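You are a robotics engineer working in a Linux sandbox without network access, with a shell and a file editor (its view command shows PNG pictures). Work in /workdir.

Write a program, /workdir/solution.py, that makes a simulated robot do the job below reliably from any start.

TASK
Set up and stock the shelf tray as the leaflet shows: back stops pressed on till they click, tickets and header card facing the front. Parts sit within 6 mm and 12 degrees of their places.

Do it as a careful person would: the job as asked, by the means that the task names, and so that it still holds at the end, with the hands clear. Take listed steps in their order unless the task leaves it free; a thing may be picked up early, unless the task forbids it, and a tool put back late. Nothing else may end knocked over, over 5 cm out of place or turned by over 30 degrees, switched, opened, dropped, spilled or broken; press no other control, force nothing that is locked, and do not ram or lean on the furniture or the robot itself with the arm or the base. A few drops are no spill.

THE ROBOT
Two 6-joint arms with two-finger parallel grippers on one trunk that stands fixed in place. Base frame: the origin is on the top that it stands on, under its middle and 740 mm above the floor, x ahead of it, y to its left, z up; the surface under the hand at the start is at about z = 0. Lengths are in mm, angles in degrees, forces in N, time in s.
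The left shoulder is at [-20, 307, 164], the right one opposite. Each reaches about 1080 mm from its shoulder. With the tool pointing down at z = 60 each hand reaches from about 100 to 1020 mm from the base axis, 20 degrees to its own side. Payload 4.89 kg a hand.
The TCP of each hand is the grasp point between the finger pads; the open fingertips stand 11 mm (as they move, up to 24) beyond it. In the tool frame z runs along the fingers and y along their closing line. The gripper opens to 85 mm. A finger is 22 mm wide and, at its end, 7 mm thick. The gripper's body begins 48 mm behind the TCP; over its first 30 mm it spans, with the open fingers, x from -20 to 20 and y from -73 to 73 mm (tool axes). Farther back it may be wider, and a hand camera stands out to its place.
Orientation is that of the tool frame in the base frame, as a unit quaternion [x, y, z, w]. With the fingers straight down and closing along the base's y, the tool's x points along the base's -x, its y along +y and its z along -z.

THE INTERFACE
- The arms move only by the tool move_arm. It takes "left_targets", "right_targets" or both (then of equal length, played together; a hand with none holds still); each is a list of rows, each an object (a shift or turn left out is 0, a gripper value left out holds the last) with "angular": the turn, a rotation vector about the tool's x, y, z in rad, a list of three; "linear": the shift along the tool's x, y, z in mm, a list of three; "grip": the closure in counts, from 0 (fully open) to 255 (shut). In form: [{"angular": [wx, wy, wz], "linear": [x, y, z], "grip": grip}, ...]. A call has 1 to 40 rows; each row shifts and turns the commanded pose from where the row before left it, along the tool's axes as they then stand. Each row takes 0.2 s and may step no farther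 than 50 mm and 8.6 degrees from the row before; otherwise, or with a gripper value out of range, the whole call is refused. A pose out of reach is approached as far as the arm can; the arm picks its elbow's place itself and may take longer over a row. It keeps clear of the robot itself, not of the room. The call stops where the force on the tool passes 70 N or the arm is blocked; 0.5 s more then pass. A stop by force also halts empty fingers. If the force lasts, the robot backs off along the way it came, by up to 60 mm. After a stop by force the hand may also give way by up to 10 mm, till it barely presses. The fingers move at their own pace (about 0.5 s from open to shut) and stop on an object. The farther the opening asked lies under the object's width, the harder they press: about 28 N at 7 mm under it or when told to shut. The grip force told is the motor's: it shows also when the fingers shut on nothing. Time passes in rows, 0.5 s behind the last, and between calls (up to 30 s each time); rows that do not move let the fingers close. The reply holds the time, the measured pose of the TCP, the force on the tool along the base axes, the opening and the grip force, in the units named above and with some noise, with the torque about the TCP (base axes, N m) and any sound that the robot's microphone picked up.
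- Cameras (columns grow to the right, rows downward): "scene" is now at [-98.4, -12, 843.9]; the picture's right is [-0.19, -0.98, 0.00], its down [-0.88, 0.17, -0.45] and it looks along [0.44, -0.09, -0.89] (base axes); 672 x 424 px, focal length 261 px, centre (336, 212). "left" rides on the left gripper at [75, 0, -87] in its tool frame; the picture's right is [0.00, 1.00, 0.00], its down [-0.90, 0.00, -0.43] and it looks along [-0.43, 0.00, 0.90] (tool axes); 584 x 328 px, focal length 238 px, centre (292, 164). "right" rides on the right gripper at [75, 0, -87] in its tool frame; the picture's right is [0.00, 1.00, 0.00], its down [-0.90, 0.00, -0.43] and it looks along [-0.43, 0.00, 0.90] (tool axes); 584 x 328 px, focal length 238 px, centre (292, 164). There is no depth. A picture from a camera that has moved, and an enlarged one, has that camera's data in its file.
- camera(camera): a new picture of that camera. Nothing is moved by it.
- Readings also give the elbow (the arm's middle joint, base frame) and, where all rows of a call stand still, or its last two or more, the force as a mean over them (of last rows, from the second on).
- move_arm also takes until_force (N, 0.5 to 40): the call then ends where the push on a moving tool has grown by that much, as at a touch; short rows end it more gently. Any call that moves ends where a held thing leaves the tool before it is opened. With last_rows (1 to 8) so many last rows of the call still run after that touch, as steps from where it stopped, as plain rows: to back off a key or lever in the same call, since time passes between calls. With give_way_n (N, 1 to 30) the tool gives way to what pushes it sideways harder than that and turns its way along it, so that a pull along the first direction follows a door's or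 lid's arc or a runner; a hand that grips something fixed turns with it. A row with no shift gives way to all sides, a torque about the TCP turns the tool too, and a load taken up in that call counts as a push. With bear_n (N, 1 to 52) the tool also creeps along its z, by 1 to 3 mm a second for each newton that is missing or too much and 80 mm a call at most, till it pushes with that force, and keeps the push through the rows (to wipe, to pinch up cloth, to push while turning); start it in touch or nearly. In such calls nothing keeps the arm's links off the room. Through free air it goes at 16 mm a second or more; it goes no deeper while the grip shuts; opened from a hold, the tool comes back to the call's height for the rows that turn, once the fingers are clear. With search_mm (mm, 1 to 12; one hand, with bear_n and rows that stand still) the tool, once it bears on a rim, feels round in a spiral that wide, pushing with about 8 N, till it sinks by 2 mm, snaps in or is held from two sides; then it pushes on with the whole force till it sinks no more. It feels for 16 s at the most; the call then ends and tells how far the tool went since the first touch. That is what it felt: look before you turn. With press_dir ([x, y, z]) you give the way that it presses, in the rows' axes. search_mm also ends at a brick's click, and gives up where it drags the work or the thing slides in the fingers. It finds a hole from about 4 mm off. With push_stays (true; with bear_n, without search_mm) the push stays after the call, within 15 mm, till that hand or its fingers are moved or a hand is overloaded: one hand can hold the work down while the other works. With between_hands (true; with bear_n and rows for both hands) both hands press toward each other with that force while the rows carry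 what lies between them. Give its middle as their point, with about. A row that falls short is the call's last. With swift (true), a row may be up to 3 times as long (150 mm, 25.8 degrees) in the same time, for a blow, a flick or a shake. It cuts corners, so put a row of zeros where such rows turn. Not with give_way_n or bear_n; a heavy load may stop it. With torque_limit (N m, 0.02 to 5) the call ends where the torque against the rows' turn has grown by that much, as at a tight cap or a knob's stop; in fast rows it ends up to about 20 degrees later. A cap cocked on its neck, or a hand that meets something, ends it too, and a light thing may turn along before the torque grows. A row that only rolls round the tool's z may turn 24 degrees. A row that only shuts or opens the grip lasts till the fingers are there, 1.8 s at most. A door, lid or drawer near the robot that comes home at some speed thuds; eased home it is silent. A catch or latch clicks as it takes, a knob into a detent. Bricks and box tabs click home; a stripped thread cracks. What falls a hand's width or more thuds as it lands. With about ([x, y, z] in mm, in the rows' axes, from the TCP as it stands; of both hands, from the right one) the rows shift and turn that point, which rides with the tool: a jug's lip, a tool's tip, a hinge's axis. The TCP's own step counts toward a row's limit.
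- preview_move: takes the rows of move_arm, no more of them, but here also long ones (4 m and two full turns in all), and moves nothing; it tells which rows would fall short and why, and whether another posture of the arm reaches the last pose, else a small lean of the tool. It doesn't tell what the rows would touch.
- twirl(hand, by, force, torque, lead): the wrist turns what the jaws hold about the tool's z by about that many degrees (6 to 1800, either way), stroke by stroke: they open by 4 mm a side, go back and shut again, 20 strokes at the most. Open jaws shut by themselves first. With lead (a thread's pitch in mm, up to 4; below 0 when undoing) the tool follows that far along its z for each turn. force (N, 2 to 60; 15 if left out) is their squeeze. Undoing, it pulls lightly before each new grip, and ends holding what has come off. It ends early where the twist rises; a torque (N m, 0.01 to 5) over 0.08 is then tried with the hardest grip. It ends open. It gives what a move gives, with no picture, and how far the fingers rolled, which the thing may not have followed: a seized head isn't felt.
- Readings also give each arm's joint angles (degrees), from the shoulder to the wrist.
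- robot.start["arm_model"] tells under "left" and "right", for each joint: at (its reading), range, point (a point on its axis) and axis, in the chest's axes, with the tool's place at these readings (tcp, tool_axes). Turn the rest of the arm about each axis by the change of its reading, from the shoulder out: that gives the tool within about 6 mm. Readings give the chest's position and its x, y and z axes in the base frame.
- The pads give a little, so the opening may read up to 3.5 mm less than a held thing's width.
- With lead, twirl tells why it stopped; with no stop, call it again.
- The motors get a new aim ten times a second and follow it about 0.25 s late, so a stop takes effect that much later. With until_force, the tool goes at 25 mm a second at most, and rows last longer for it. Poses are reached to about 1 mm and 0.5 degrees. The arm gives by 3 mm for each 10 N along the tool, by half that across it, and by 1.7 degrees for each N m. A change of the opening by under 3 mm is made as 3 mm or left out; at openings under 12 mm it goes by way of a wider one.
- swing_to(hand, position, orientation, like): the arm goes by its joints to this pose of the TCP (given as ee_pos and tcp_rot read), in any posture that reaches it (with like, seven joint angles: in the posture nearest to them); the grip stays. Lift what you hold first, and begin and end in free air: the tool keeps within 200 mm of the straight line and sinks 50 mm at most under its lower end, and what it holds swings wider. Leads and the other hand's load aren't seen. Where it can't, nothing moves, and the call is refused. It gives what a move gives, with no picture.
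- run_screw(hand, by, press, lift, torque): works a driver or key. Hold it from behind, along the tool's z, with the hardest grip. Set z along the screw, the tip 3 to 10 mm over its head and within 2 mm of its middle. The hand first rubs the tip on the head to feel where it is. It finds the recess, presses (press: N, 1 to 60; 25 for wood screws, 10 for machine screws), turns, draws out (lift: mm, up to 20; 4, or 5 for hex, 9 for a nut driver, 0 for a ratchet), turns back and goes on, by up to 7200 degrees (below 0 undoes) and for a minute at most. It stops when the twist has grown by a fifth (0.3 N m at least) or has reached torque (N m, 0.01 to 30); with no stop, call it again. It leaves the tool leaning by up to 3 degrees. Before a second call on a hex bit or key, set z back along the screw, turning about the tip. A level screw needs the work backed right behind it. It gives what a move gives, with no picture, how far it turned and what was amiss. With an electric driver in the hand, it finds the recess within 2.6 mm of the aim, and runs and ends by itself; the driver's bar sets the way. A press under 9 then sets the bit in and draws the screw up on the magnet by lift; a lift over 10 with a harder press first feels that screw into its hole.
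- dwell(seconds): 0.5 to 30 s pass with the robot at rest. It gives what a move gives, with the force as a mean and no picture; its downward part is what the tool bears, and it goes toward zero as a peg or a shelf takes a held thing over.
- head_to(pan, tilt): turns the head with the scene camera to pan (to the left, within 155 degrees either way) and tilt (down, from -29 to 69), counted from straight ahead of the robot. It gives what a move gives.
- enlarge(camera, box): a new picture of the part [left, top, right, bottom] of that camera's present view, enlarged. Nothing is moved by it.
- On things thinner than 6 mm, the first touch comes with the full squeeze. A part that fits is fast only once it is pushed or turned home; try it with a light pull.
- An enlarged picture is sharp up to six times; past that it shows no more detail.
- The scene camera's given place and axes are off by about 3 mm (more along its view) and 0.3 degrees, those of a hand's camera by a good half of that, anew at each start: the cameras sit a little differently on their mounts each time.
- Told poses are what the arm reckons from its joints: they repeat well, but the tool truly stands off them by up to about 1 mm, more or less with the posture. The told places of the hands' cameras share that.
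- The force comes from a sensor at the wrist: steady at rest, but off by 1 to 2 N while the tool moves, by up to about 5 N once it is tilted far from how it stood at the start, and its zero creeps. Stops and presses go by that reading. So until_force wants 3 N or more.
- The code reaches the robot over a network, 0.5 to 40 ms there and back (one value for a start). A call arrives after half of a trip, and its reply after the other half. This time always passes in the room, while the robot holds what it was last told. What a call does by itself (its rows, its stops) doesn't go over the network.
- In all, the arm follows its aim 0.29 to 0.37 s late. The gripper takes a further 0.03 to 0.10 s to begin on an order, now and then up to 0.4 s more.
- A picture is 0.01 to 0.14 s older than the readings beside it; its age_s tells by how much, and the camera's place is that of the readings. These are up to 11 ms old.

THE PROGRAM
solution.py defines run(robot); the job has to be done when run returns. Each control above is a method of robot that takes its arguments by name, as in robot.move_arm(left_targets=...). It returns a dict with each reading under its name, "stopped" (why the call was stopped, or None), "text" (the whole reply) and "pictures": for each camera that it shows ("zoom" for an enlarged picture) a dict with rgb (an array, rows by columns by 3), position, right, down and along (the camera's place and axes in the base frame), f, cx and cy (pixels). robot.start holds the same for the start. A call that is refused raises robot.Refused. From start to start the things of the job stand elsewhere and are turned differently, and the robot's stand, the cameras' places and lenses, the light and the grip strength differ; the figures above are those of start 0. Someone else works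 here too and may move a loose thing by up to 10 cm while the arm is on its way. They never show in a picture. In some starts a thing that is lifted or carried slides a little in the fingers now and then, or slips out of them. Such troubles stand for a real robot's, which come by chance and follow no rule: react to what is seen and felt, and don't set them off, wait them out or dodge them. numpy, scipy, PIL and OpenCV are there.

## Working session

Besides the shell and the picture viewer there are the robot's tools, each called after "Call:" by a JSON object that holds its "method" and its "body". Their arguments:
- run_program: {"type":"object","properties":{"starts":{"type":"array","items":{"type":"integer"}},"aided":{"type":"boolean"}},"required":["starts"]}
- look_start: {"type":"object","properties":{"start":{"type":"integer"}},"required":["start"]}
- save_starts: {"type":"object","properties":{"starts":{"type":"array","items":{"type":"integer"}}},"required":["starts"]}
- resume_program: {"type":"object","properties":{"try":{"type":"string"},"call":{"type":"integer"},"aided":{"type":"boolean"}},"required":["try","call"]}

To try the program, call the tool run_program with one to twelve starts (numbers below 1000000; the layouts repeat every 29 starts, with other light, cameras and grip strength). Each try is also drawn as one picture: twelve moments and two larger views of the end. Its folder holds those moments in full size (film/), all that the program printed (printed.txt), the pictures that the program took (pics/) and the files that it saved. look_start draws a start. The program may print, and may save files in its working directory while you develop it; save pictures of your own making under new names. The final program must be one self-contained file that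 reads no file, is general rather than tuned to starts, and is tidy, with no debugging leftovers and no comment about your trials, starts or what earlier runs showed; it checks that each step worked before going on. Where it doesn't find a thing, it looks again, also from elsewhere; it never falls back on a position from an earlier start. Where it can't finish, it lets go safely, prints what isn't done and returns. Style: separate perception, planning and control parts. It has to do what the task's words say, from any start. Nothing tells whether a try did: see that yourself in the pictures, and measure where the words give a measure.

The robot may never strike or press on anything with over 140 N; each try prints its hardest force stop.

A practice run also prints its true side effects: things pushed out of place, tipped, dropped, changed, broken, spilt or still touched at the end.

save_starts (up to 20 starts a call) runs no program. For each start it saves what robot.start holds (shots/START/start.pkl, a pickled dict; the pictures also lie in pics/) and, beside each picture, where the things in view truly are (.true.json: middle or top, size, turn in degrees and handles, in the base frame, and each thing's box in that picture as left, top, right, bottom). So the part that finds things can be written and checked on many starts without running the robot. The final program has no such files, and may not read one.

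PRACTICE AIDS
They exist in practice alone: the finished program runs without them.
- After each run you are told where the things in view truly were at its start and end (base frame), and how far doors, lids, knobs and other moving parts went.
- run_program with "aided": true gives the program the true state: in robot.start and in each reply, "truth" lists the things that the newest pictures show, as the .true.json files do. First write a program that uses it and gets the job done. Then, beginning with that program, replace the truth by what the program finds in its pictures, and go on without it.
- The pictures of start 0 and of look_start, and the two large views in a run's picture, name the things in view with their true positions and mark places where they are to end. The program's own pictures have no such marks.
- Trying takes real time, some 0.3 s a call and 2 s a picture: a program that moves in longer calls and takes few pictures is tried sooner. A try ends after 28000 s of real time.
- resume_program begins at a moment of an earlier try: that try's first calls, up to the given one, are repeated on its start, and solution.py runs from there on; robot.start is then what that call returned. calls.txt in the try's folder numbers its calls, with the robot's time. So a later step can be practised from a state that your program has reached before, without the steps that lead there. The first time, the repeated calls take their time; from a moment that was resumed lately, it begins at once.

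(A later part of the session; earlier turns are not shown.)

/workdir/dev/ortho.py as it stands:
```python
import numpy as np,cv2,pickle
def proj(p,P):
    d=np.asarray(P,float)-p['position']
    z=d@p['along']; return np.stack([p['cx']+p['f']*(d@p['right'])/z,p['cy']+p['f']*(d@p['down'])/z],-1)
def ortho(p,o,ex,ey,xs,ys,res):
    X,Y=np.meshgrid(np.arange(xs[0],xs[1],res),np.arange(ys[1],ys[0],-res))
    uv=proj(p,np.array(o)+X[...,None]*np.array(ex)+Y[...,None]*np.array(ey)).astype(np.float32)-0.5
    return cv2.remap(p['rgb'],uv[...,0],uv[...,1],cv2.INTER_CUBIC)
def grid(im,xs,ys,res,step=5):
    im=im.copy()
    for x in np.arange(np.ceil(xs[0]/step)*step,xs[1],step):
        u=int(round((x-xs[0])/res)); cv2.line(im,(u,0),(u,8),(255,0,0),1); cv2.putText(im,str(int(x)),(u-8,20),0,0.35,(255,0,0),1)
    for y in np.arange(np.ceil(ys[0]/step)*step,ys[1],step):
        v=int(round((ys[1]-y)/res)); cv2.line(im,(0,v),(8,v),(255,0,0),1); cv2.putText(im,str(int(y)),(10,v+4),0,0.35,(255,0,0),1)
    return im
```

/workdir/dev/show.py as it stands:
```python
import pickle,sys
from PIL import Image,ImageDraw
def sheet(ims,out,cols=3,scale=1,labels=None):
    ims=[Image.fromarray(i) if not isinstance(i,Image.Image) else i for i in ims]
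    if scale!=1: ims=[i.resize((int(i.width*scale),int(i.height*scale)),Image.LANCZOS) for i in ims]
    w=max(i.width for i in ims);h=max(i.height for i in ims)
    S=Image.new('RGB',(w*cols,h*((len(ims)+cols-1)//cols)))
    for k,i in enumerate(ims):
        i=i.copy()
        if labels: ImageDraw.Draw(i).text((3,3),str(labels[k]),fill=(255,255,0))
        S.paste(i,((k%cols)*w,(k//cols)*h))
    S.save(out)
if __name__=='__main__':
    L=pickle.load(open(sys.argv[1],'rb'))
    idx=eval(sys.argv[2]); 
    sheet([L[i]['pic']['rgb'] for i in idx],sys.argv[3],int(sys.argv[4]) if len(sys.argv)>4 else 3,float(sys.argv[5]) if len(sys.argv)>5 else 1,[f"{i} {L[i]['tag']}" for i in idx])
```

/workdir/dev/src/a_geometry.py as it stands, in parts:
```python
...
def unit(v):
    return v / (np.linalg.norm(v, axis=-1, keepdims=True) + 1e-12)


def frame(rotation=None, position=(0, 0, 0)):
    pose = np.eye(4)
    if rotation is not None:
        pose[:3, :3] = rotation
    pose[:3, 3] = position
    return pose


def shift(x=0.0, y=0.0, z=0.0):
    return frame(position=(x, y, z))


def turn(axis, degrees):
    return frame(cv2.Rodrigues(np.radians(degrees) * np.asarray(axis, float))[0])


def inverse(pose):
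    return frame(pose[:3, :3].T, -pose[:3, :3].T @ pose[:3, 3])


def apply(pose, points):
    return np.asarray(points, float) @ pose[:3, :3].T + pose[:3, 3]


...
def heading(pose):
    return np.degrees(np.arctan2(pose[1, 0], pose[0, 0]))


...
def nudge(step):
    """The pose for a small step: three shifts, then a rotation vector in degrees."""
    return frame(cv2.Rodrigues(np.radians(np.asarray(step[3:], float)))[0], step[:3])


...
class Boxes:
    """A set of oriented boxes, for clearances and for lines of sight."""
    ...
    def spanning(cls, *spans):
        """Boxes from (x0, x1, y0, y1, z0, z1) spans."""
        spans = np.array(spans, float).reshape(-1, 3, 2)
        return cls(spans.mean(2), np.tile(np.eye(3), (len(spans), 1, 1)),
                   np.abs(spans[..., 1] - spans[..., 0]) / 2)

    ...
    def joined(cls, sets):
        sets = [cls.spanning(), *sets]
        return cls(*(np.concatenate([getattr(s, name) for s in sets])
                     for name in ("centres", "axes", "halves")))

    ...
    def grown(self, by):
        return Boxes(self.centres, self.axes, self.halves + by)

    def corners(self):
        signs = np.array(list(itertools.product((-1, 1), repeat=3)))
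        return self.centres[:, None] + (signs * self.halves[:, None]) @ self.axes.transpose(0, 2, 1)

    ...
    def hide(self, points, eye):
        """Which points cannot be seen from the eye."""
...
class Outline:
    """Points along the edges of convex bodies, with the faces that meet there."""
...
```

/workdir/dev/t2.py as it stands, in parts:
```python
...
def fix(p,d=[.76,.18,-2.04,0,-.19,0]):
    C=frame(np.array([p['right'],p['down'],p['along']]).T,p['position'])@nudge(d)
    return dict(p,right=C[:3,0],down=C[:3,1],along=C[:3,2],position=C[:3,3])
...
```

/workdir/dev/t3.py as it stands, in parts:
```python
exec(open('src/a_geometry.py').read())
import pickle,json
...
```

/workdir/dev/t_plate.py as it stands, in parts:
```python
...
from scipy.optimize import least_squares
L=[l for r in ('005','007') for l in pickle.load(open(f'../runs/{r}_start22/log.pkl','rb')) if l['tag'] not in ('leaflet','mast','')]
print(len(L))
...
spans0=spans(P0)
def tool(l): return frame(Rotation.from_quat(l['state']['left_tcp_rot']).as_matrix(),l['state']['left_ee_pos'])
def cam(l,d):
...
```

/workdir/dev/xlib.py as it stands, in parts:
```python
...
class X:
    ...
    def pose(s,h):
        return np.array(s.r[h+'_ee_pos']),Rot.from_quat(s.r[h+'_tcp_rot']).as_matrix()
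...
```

View /tmp/a.png

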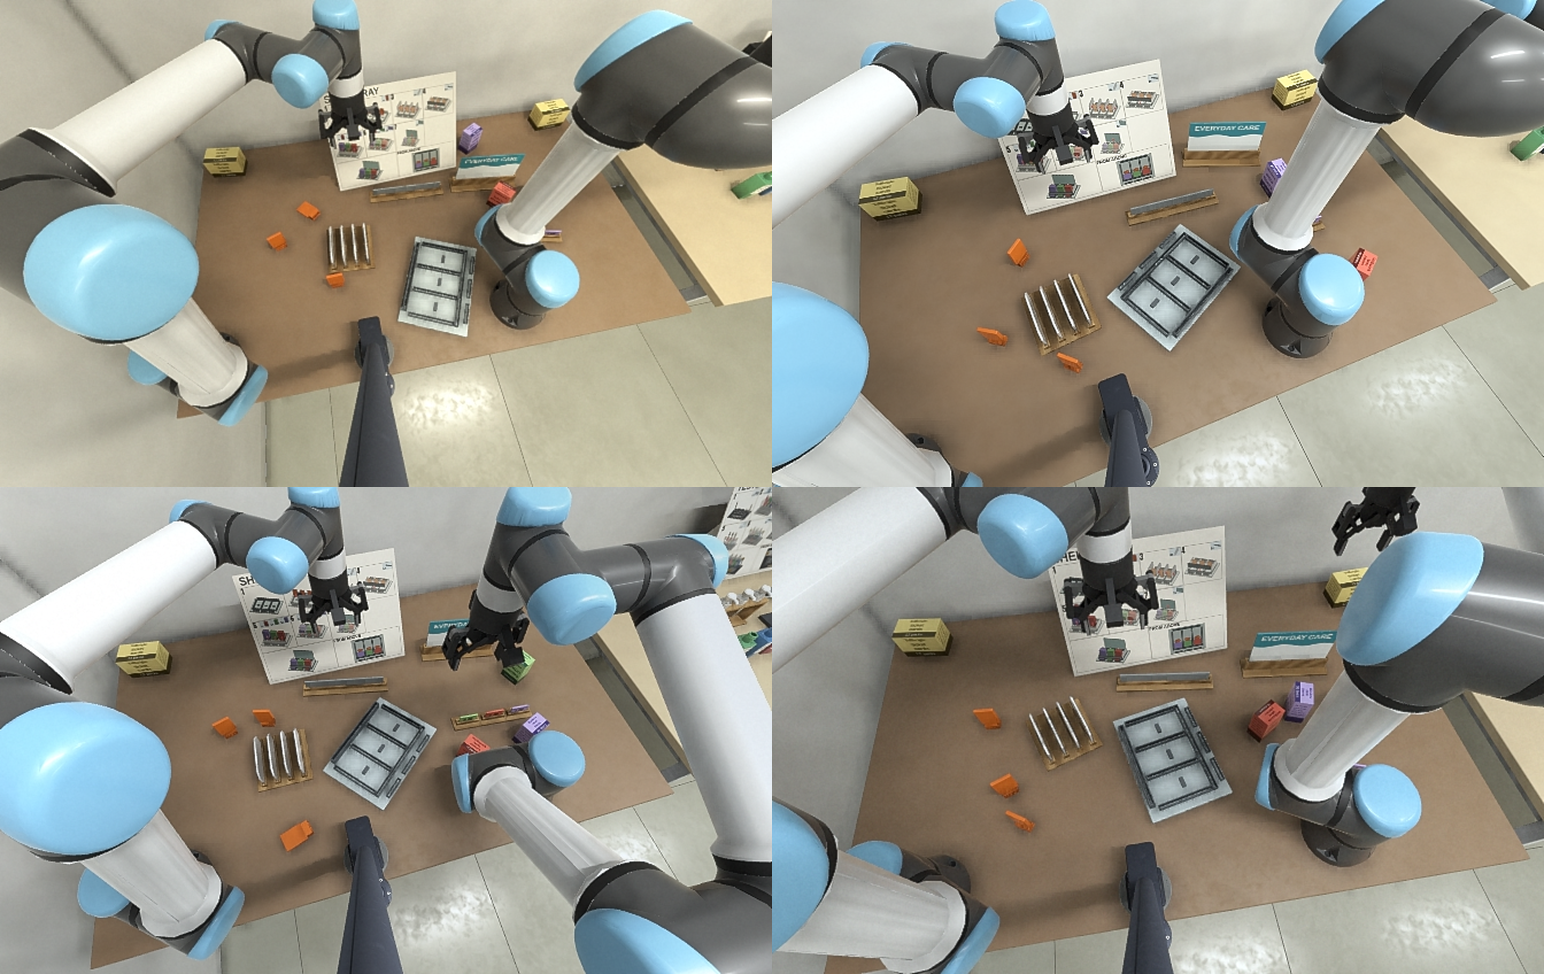

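```bash
cd /workdir/dev; cat > t4.py <<'E'
import pickle,numpy as np
from ortho import *
from show import sheet
ims=[];lab=[]
for s in range(29):
    p=pickle.load(open(f'../shots/{s}/start.pkl','rb'))['pictures']['scene']
    xs=(-1300,-300);ys=(-700,100)
    im=ortho(p,[0,0,-740],[0,-1,0],[1,0,0],xs,ys,3.5)
    im=np.clip((im.astype(float)-np.median(im))*2.5+140,0,255).astype(np.uint8)
    ims.append(grid(im,xs,ys,3.5,200));lab.append('\n\n          %d'%s)
sheet(ims,'/tmp/a.png',6,1,lab)
E
python3 t4.py
```

```text
(no output)
```

View /tmp/a.png

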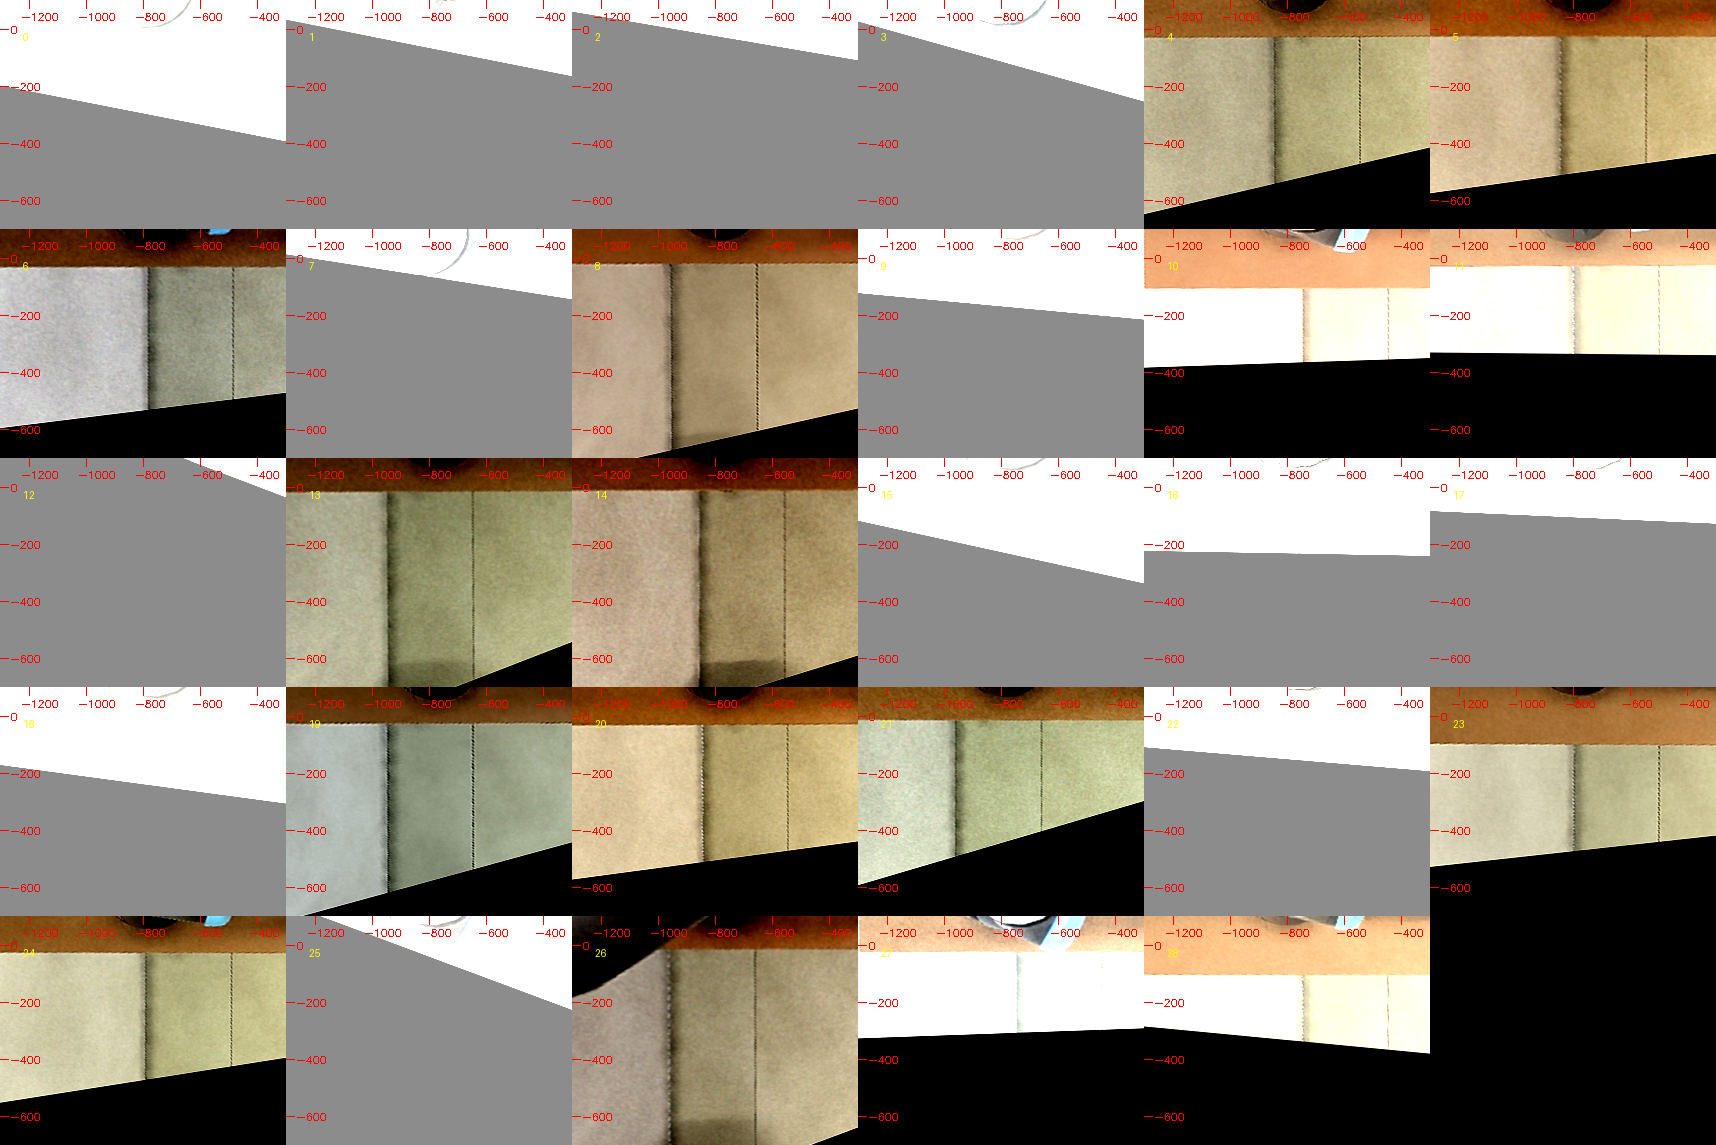

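```bash
cd /workdir
cd dev/src; cat > b_kit.py <<'E'


# =====================================================================================
# THE KIT, as the leaflet draws it. A part's frame lies in its middle, with x along its
# length and z up; its front looks along -y. The plate's frame lies on its underside.
# =====================================================================================

FLOOR = 12.0                    # top of the plate
LANE = 74.6                     # from one lane to the next
HOLDER_FLOOR = 8.0
COLOURS = ("purple", "green", "red")        # left to right, seen from the front


class Shape:
    """A rigid body: boxes for clearances and sight, an outline for fitting to pictures."""

    def __init__(self, spans, width=0.0, bodies=None, lines=(), spacing=3.0):
        self.boxes = Boxes.spanning(*spans)
        bodies = self.boxes.corners() if bodies is None else bodies
        self.outline = Outline(bodies, spacing, lines)
        self.corners = np.concatenate(list(bodies))
        self.size = np.ptp(self.corners, axis=0)


def centred(length, depth, height):
    return (-length / 2, length / 2, -depth / 2, depth / 2, -height / 2, height / 2)


def plate_shape(d):
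    """The plate: slots for tickets, fence, dividers and header card, and three pegs."""
    lane = d['lane']
    slots = ([(k * lane, d['ty'], d['tl'], 5.5, 20.0, 1.8) for k in (-1, 0, 1)]
             + [(k * lane, d['dy'], 5.5, d['dl'], 24.0, 1.8) for k in (-1.5, -0.5, 0.5, 1.5)]
             + [(0.0, d['fy'], d['fl'], 5.5, 24.0, 1.8), (0.0, d['hy'], d['hl'], 6.5, 36.0, 2.4)])
    spans = [(-135, 135, -95, 95, 0, FLOOR)]
    spans += [(k * lane - 11.9, k * lane + 11.9, d['py'] - 4.9, d['py'] + 4.9, FLOOR, d['ph']) for k in (-1, 0, 1)]
    lines = []
    for x, y, half_x, half_y, top, rim in slots:
        spans.append((x - half_x, x + half_x, y - half_y, y + half_y, FLOOR, top))
        along, across = (X, Y) if half_x > half_y else (Y, X)
        for side in (-1, 1):
            middle = np.array([x, y, top]) + across * side * (min(half_x, half_y) - rim)
            reach = along * (max(half_x, half_y) - 3)
            lines.append((middle - reach, middle + reach, Z, Z))
    return Shape(spans, lines=lines, spacing=4.0)
E
cat > d_fit.py <<'E'


class View:
    """One picture, with the camera's pose corrected for the error of its mount."""

    def __init__(self, picture, mount_error, gains=np.ones(3)):
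        self.told = frame(np.column_stack([picture[k] for k in ("right", "down", "along")]),
                          picture["position"])
        self.pose = self.told @ nudge(mount_error)
        self.focal, self.centre = picture["f"], np.array([picture["cx"], picture["cy"]])
        self.rgb = np.asarray(picture["rgb"], np.float32) * gains.astype(np.float32)
        self.size = np.array(self.rgb.shape[1::-1])
        self.tones = cv2.GaussianBlur(np.log(self.rgb + 25), (0, 0), 0.8)
        self.blockers = Boxes.spanning()

    @property
    def eye(self):
        return self.pose[:3, 3]

    def project(self, points):
        """Pixels of the points, and how many mm a pixel spans there."""
        local = apply(inverse(self.pose), points)
        scale = np.maximum(local[..., 2], 1e-3) / self.focal
        return local[..., :2] / scale[..., None] + self.centre, scale

    def covers(self, pixels, margin=2):
        return ((pixels > margin) & (pixels < self.size - margin)).all(-1)


def sample(image, pixels):
    """The image's values at a two-dimensional array of pixel positions."""
    return cv2.remap(image, (pixels - 0.5).astype(np.float32), None, cv2.INTER_LINEAR,
                     borderMode=cv2.BORDER_REPLICATE)


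class EdgeScan:
    """Looks across the visible edges of a shape in one view for edges in the picture."""

    def __init__(self, view, shape, pose, reach, others, member=None):
        line, spin = shape.outline, pose[:3, :3].T
        points = apply(pose, line.points)
        sight = unit(view.eye - points)
        facing = [(n @ spin * sight).sum(1) > 0.02 for n in (line.one, line.other)]
        pixels, _ = view.project(points)
        keep = np.nonzero((facing[0] | facing[1]) & view.covers(pixels))[0]
        solid = Boxes.joined([shape.boxes.grown(-0.25).at(pose), view.blockers, others])
        keep = keep[~solid.hide(points[keep], view.eye)]
        self.view, self.count = view, len(keep)
        self.local, self.points = line.points[keep], points[keep]
        if not self.count:
            return
        self.pixels, self.scale = view.project(self.points)
        along = unit(view.project(self.points + line.tangents[keep] @ spin)[0] - self.pixels)
        outward = view.project(self.points + (line.one + line.other)[keep] @ spin)[0] - self.pixels
        across = along[:, ::-1] * (1, -1)
        self.across = across * np.where((across * outward).sum(1) < 0, -1, 1)[:, None]
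        self.step = 0.5 * np.median(self.scale)
        half = int(np.ceil(reach / self.step)) + 4
        self.offsets = np.arange(-half, half + 1) * self.step
        spots = self.pixels[:, None] + self.across[:, None] * (self.offsets / self.scale[:, None])[..., None]
        tones = sum(sample(view.tones, spots + k * along[:, None]) for k in (-1.5, 0, 1.5)) / 3
        slope = np.linalg.norm(np.gradient(tones, axis=1), axis=2) * 2
        before, after = np.roll(slope, 1, 1), np.roll(slope, -1, 1)
        self.strength = slope ** 2 / (slope ** 2 + 0.035 ** 2) * ((slope >= before) & (slope > after))
        self.strength[:, [0, -1]] = 0
        self.peaks = self.offsets + self.step * np.clip(
            0.5 * (before - after) / (before - 2 * slope + after - 1e-9), -0.5, 0.5)
        if member is not None:
            fits = sample(member, spots)
            inner, outer = np.roll(fits, 4, 1), np.roll(fits, -4, 1)
            crease = (facing[0] & facing[1])[keep, None]
            self.strength *= inner * np.where(crease, 0.6 * outer, 1 - 0.6 * outer)

    def motion(self, points):
        """How far across the edges (mm) the scan's points have gone if they now lie there."""
        return ((self.view.project(points)[0] - self.pixels) * self.across).sum(1) * self.scale

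    def response(self, blur):
        """Nearness to an edge of the picture, at each offset."""
        spread = max(blur, 2 * self.step) / self.step
        taps = np.arange(-int(2 * spread) - 1, int(2 * spread) + 2)
        shape = np.exp(-0.5 * (taps / spread) ** 2)
        return np.max([w * np.roll(self.strength, k, 1) for k, w in zip(taps, shape)], 0)

    def nearest(self, expected, width):
        """Offset and weight of the likeliest edge near the expected offsets."""
        width = max(width, 2 * self.step)
        weights = self.strength * np.exp(-0.5 * ((self.peaks - expected[:, None]) / width) ** 2)
        rows, best = np.arange(self.count), weights.argmax(1)
        return self.peaks[rows, best], weights[rows, best]


@dataclass
class Fit:
    pose: np.ndarray
    support: float = 0.0        # share of the visible outline that lies on an edge
    count: int = 0
    doubt: np.ndarray = None    # rough error along each free direction
    scans: list = ()


def fit_outline(views, shape, pose, freedoms, reach, others=None, colour=None, pivot=None):
    """Moves a shape till its edges lie on the pictures' edges.

    freedoms are steps (see nudge) in the pivot's frame; the search covers plus and minus
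    each of them, and reach is the farthest that this moves an edge.
    """
    others = Boxes.spanning() if others is None else others
    pivot = frame(position=pose[:3, 3]) if pivot is None else pivot
    freedoms = np.array(freedoms, float)
    amounts = np.zeros(len(freedoms))

    def moved(amounts):
        return pivot @ nudge(amounts @ freedoms) @ inverse(pivot) @ pose

    def scan(reach):
        scans = [EdgeScan(v, shape, moved(amounts), reach, others, colour and v.member(colour)) for v in views]
        scans = [s for s in scans if s.count]
        return scans, [np.column_stack([s.motion(apply(moved(amounts + 0.01 * e), s.local)) / 0.01
                                        for e in np.eye(len(freedoms))]) for s in scans]

    scans, slopes = scan(reach)
    if sum(s.count for s in scans) < 8:
        return Fit(pose, doubt=np.full(len(freedoms), 99.0))
    levers = np.percentile(np.abs(np.concatenate(slopes)), 90, axis=0)
    pace = max(0.45, reach / 11, 2 * min(s.step for s in scans))
    grid = np.array(list(itertools.product(
        *[np.linspace(-1, 1, 2 * int(np.clip(np.ceil(lever / pace), 1, 12)) + 1) for lever in levers])))
    scores = np.zeros(len(grid))
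    for s, slope in zip(scans, slopes):
        rows = np.arange(0, s.count, 1 + s.count // 500)
        columns = np.rint(grid @ slope[rows].T / s.step).astype(int) + len(s.offsets) // 2
        scores += s.response(0.6 * pace)[rows, np.clip(columns, 0, len(s.offsets) - 1)].mean(1) * s.count
    amounts = grid[np.argmax(scores * (1 - 0.01 * (grid ** 2).sum(1)))]

    scans, slopes = scan(2.5 * pace)
    if sum(s.count for s in scans) < 8:
        return Fit(pose, doubt=np.full(len(freedoms), 99.0))
    slope, more = np.concatenate(slopes), np.zeros(len(freedoms))
    noise = np.concatenate([np.maximum(s.scale, 0.3) for s in scans])
    for width in np.geomspace(pace, 0.3, 6):
        found, weights = np.concatenate([s.nearest(k @ more, width) for s, k in zip(scans, slopes)], 1)
        weighted = slope * (weights / noise ** 2 / 6)[:, None]
        normal = weighted.T @ slope + np.eye(len(freedoms))
        more = np.linalg.solve(normal, weighted.T @ found - amounts)
    doubt = np.sqrt(np.diag(np.linalg.inv(normal))) * np.abs(freedoms).max(1)
    return Fit(moved(amounts + more), weights.mean(), len(weights), doubt, scans)


def on_table(shift_by, turn_by):
    """The freedoms of a thing that rests on the table."""
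    return [(shift_by, 0, 0, 0, 0, 0), (0, shift_by, 0, 0, 0, 0), (0, 0, 0, 0, 0, turn_by)]
E
cd ..; cat > t5.py <<'E'
for f in ('a_geometry','b_kit','d_fit'): exec(open(f'src/{f}.py').read())
import pickle,time
from scipy.optimize import least_squares
L=[l for r in ('005','007') for l in pickle.load(open(f'../runs/{r}_start22/log.pkl','rb')) if l['tag'] not in ('leaflet','mast','')]
def tool(l): return frame(Rotation.from_quat(l['state']['left_tcp_rot']).as_matrix(),l['state']['left_ee_pos'])
D=dict(lane=74.6,ty=-85,tl=28.5,dy=9,dl=63.5,fy=-61.5,fl=117.2,hy=84,hl=105.5,py=1,ph=20)
names=list(D)
F=Boxes.spanning((-16,16,40,75,-100,13),(-16,16,-75,-40,-100,13))
err=np.zeros(6);T=shift(328,0)@turn(Z,-90)
M=[inverse(tool(l))@View(l['pic'],err).told for l in L]
print(np.mean(M,0).round(4),np.std(M,0).round(4))
for it in range(3):
    S=plate_shape(D);obs=[]
    for l in L:
        v=View(l['pic'],err);v.blockers=F.at(tool(l));t=time.time()
        f=fit_outline([v],S,T,on_table(3.5 if it==0 else 1.2,.3),4 if it==0 else 2,pivot=T)
        if it!=1 and (len(obs)%5==0 or len(obs)>34): print(len(obs),np.round(f.pose[:2,3]-[328,0],2),round(heading(f.pose),2),round(f.support,2),f.count,np.round(f.doubt,2),round(time.time()-t,2))
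        s=EdgeScan(v,S,f.pose,1.5,Boxes.spanning());o,w=s.nearest(np.zeros(s.count),0.45)
        idx=[np.argmin(np.abs(S.outline.points-p).sum(1)) for p in s.local]
        obs.append((v,np.array(idx),s.pixels+s.across*(o/s.scale)[:,None],s.across*s.scale[:,None],w))
    P0=S.outline.points
    def dP(k):
        for e in (0.01,-0.01):
            Q=plate_shape({**D,k:D[k]+e}).outline.points
            if len(Q)==len(P0) and np.abs(Q-P0).max()<0.1: return (Q-P0)/e
        # fall back on nearest neighbours
        from scipy.spatial import cKDTree
        return (Q[cKDTree(Q).query(P0)[1]]-P0)/e
    J=np.array([dP(k) for k in names]); J[np.abs(J)>3]=0
    def res(x):
        Tn=shift(x[0],x[1])@turn(Z,x[2]);P=P0+np.tensordot(x[10:],J,1);o=[]
        for v,i,q,n,w in obs:
            v.pose=v.told@nudge(x[3:9]);o.append(((v.project(apply(Tn,P[i])+[0,0,x[9]])[0]-q)*n).sum(1)*np.sqrt(w))
        return np.concatenate(o+[x[10:]*.1,[x[9]*3]])
    r=least_squares(res,np.r_[T[:2,3],heading(T),err,0,np.zeros(len(names))],loss='soft_l1',f_scale=.3,max_nfev=15);x=r.x
    T=shift(x[0],x[1])@turn(Z,x[2]);err=x[3:9];D={k:round(float(D[k]+e),2) for k,e in zip(names,x[10:])}
    print(x[:10].round(2),D,np.sqrt(np.mean(r.fun**2)))
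E
time python3 t5.py
```

```text
[[-9.00000e-04 -9.02700e-01 -4.30200e-01  7.49715e+01]
 [ 1.00000e+00 -9.00000e-04 -1.00000e-04 -1.18500e-01]
 [-3.00000e-04 -4.30200e-01  9.02700e-01 -8.74960e+01]
 [ 0.00000e+00  0.00000e+00  0.00000e+00  1.00000e+00]] [[0.0009 0.0006 0.0012 0.2674]
 [0.     0.001  0.001  0.2866]
 [0.0012 0.0012 0.0006 0.1531]
 [0.     0.     0.     0.    ]]
0 [-0.16  0.99] -89.87 0.59 1307 [0.13 0.11 0.09] 0.03
5 [0.64 0.59] -89.92 0.6 1388 [0.13 0.09 0.07] 0.02
10 [-1.61  0.64] -90.0 0.61 1467 [0.11 0.1  0.08] 0.02
15 [-2.33  2.49] -89.95 0.59 1492 [0.12 0.11 0.08] 0.02
20 [ 0.81 -0.21] -89.86 0.6 1451 [0.11 0.11 0.08] 0.02
25 [ 0.56 -0.85] -89.86 0.65 1562 [0.1  0.1  0.07] 0.03
30 [0.78 1.49] -89.96 0.62 1425 [0.12 0.1  0.08] 0.03
35 [0.06 0.34] -90.03 0.74 119 [0.4  0.23 0.18] 0.01
36 [0.29 0.22] -90.04 0.74 192 [0.31 0.24 0.18] 0.01
37 [0.15 0.32] -89.99 0.83 93 [0.25 0.36 0.22] 0.01
38 [0.28 0.07] -90.03 0.82 110 [0.24 0.38 0.23] 0.01
39 [0.24 1.23] -90.01 0.71 91 [0.1  0.4  0.25] 0.01
40 [0.06 2.53] -89.98 0.63 113 [0.1  0.4  0.21] 0.01
41 [-0.12  0.15] -90.0 0.73 98 [0.28 0.34 0.21] 0.01
42 [ 0.12 -0.03] -89.96 0.81 98 [0.31 0.36 0.23] 0.01
43 [-1.8 -0.3] -89.94 0.75 110 [0.25 0.4  0.24] 0.01
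44 [-1.39  0.  ] -89.89 0.79 136 [0.27 0.34 0.21] 0.01
45 [-1.63 -0.48] -90.01 0.79 102 [0.2  0.4  0.23] 0.01
46 [-1.39  0.05] -89.94 0.78 144 [0.21 0.38 0.22] 0.01
47 [-1.67  0.12] -89.98 0.94 16 [0.31 0.45 0.29] 0.0
48 [-1.46  1.07] -90.0 0.82 60 [0.16 0.35 0.25] 0.0
49 [-1.85 -0.2 ] -89.97 0.82 86 [0.23 0.41 0.22] 0.01
50 [-1.54  0.01] -90.03 0.85 133 [0.21 0.36 0.2 ] 0.01
[ 3.2743e+02  1.2000e-01 -9.0090e+01 -2.4000e-01 -3.5000e-01 -2.5900e+00
  6.0000e-02 -1.9000e-01  1.0000e-01  7.0000e-02] {'lane': 74.3, 'ty': -85.28, 'tl': 28.37, 'dy': 8.81, 'dl': 63.53, 'fy': -61.7, 'fl': 116.5, 'hy': 83.99, 'hl': 104.93, 'py': 0.84, 'ph': 19.57} 0.5586288078695931
[ 3.2756e+02  1.0000e-02 -9.0090e+01  9.0000e-02 -7.6000e-01 -3.0400e+00
 -2.0000e-02 -2.5000e-01  7.0000e-02  6.0000e-02] {'lane': 74.22, 'ty': -85.53, 'tl': 28.4, 'dy': 8.61, 'dl': 63.56, 'fy': -61.93, 'fl': 116.52, 'hy': 83.93, 'hl': 104.79, 'py': 0.7, 'ph': 19.48} 0.3637666864771394
0 [-0.59  0.13] -90.1 0.72 1312 [0.11 0.11 0.08] 0.02
5 [-0.24  0.01] -90.1 0.72 1393 [0.11 0.09 0.07] 0.02
10 [-0.22 -0.12] -90.11 0.73 1535 [0.09 0.1  0.07] 0.03
15 [-0.79  0.09] -90.08 0.72 1482 [0.1  0.11 0.07] 0.02
20 [-0.34  0.23] -90.11 0.73 1492 [0.09 0.1  0.07] 0.03
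25 [-0.45 -0.12] -90.11 0.71 1564 [0.09 0.1  0.07] 0.02
30 [-0.41 -0.16] -90.1 0.71 1427 [0.11 0.1  0.07] 0.03
35 [-0.11  0.19] -90.08 0.77 125 [0.35 0.21 0.16] 0.01
36 [-0.13 -0.18] -90.12 0.82 195 [0.27 0.21 0.16] 0.01
37 [-0.48  0.11] -90.14 0.91 93 [0.23 0.33 0.21] 0.0
38 [-0.47 -0.32] -90.14 0.87 113 [0.21 0.35 0.21] 0.0
39 [-0.4   0.11] -90.09 0.92 103 [0.08 0.36 0.22] 0.0
40 [-0.14 -0.26] -90.06 0.87 126 [0.08 0.36 0.2 ] 0.0
41 [-0.8   0.17] -90.1 0.8 100 [0.26 0.3  0.19] 0.0
42 [-0.79 -0.01] -90.03 0.88 99 [0.29 0.33 0.21] 0.0
43 [-0.59 -0.38] -90.08 0.83 114 [0.24 0.35 0.21] 0.0
44 [-0.36 -0.29] -90.12 0.8 139 [0.26 0.32 0.2 ] 0.01
45 [-0.7  -0.57] -90.09 0.86 109 [0.18 0.35 0.21] 0.0
46 [-0.55 -0.29] -90.09 0.77 151 [0.2  0.35 0.21] 0.01
47 [-0.81 -0.09] -90.06 0.95 16 [0.3  0.42 0.28] 0.0
48 [-0.58  0.1 ] -90.11 0.89 71 [0.14 0.33 0.23] 0.0
49 [-0.85 -0.14] -90.04 0.84 86 [0.21 0.38 0.21] 0.0
50 [-0.62 -0.12] -90.15 0.8 134 [0.21 0.35 0.2 ] 0.01
[ 3.2776e+02  1.0000e-02 -9.0090e+01  1.0000e-01 -8.7000e-01 -3.0500e+00
 -4.0000e-02 -2.6000e-01  7.0000e-02  2.0000e-02] {'lane': 74.21, 'ty': -85.74, 'tl': 28.41, 'dy': 8.4, 'dl': 63.55, 'fy': -62.14, 'fl': 116.54, 'hy': 83.75, 'hl': 104.78, 'py': 0.5, 'ph': 19.5} 0.3662358162982868
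real	0m11.910s
user	0m15.880s
sys	0m0.588s
```

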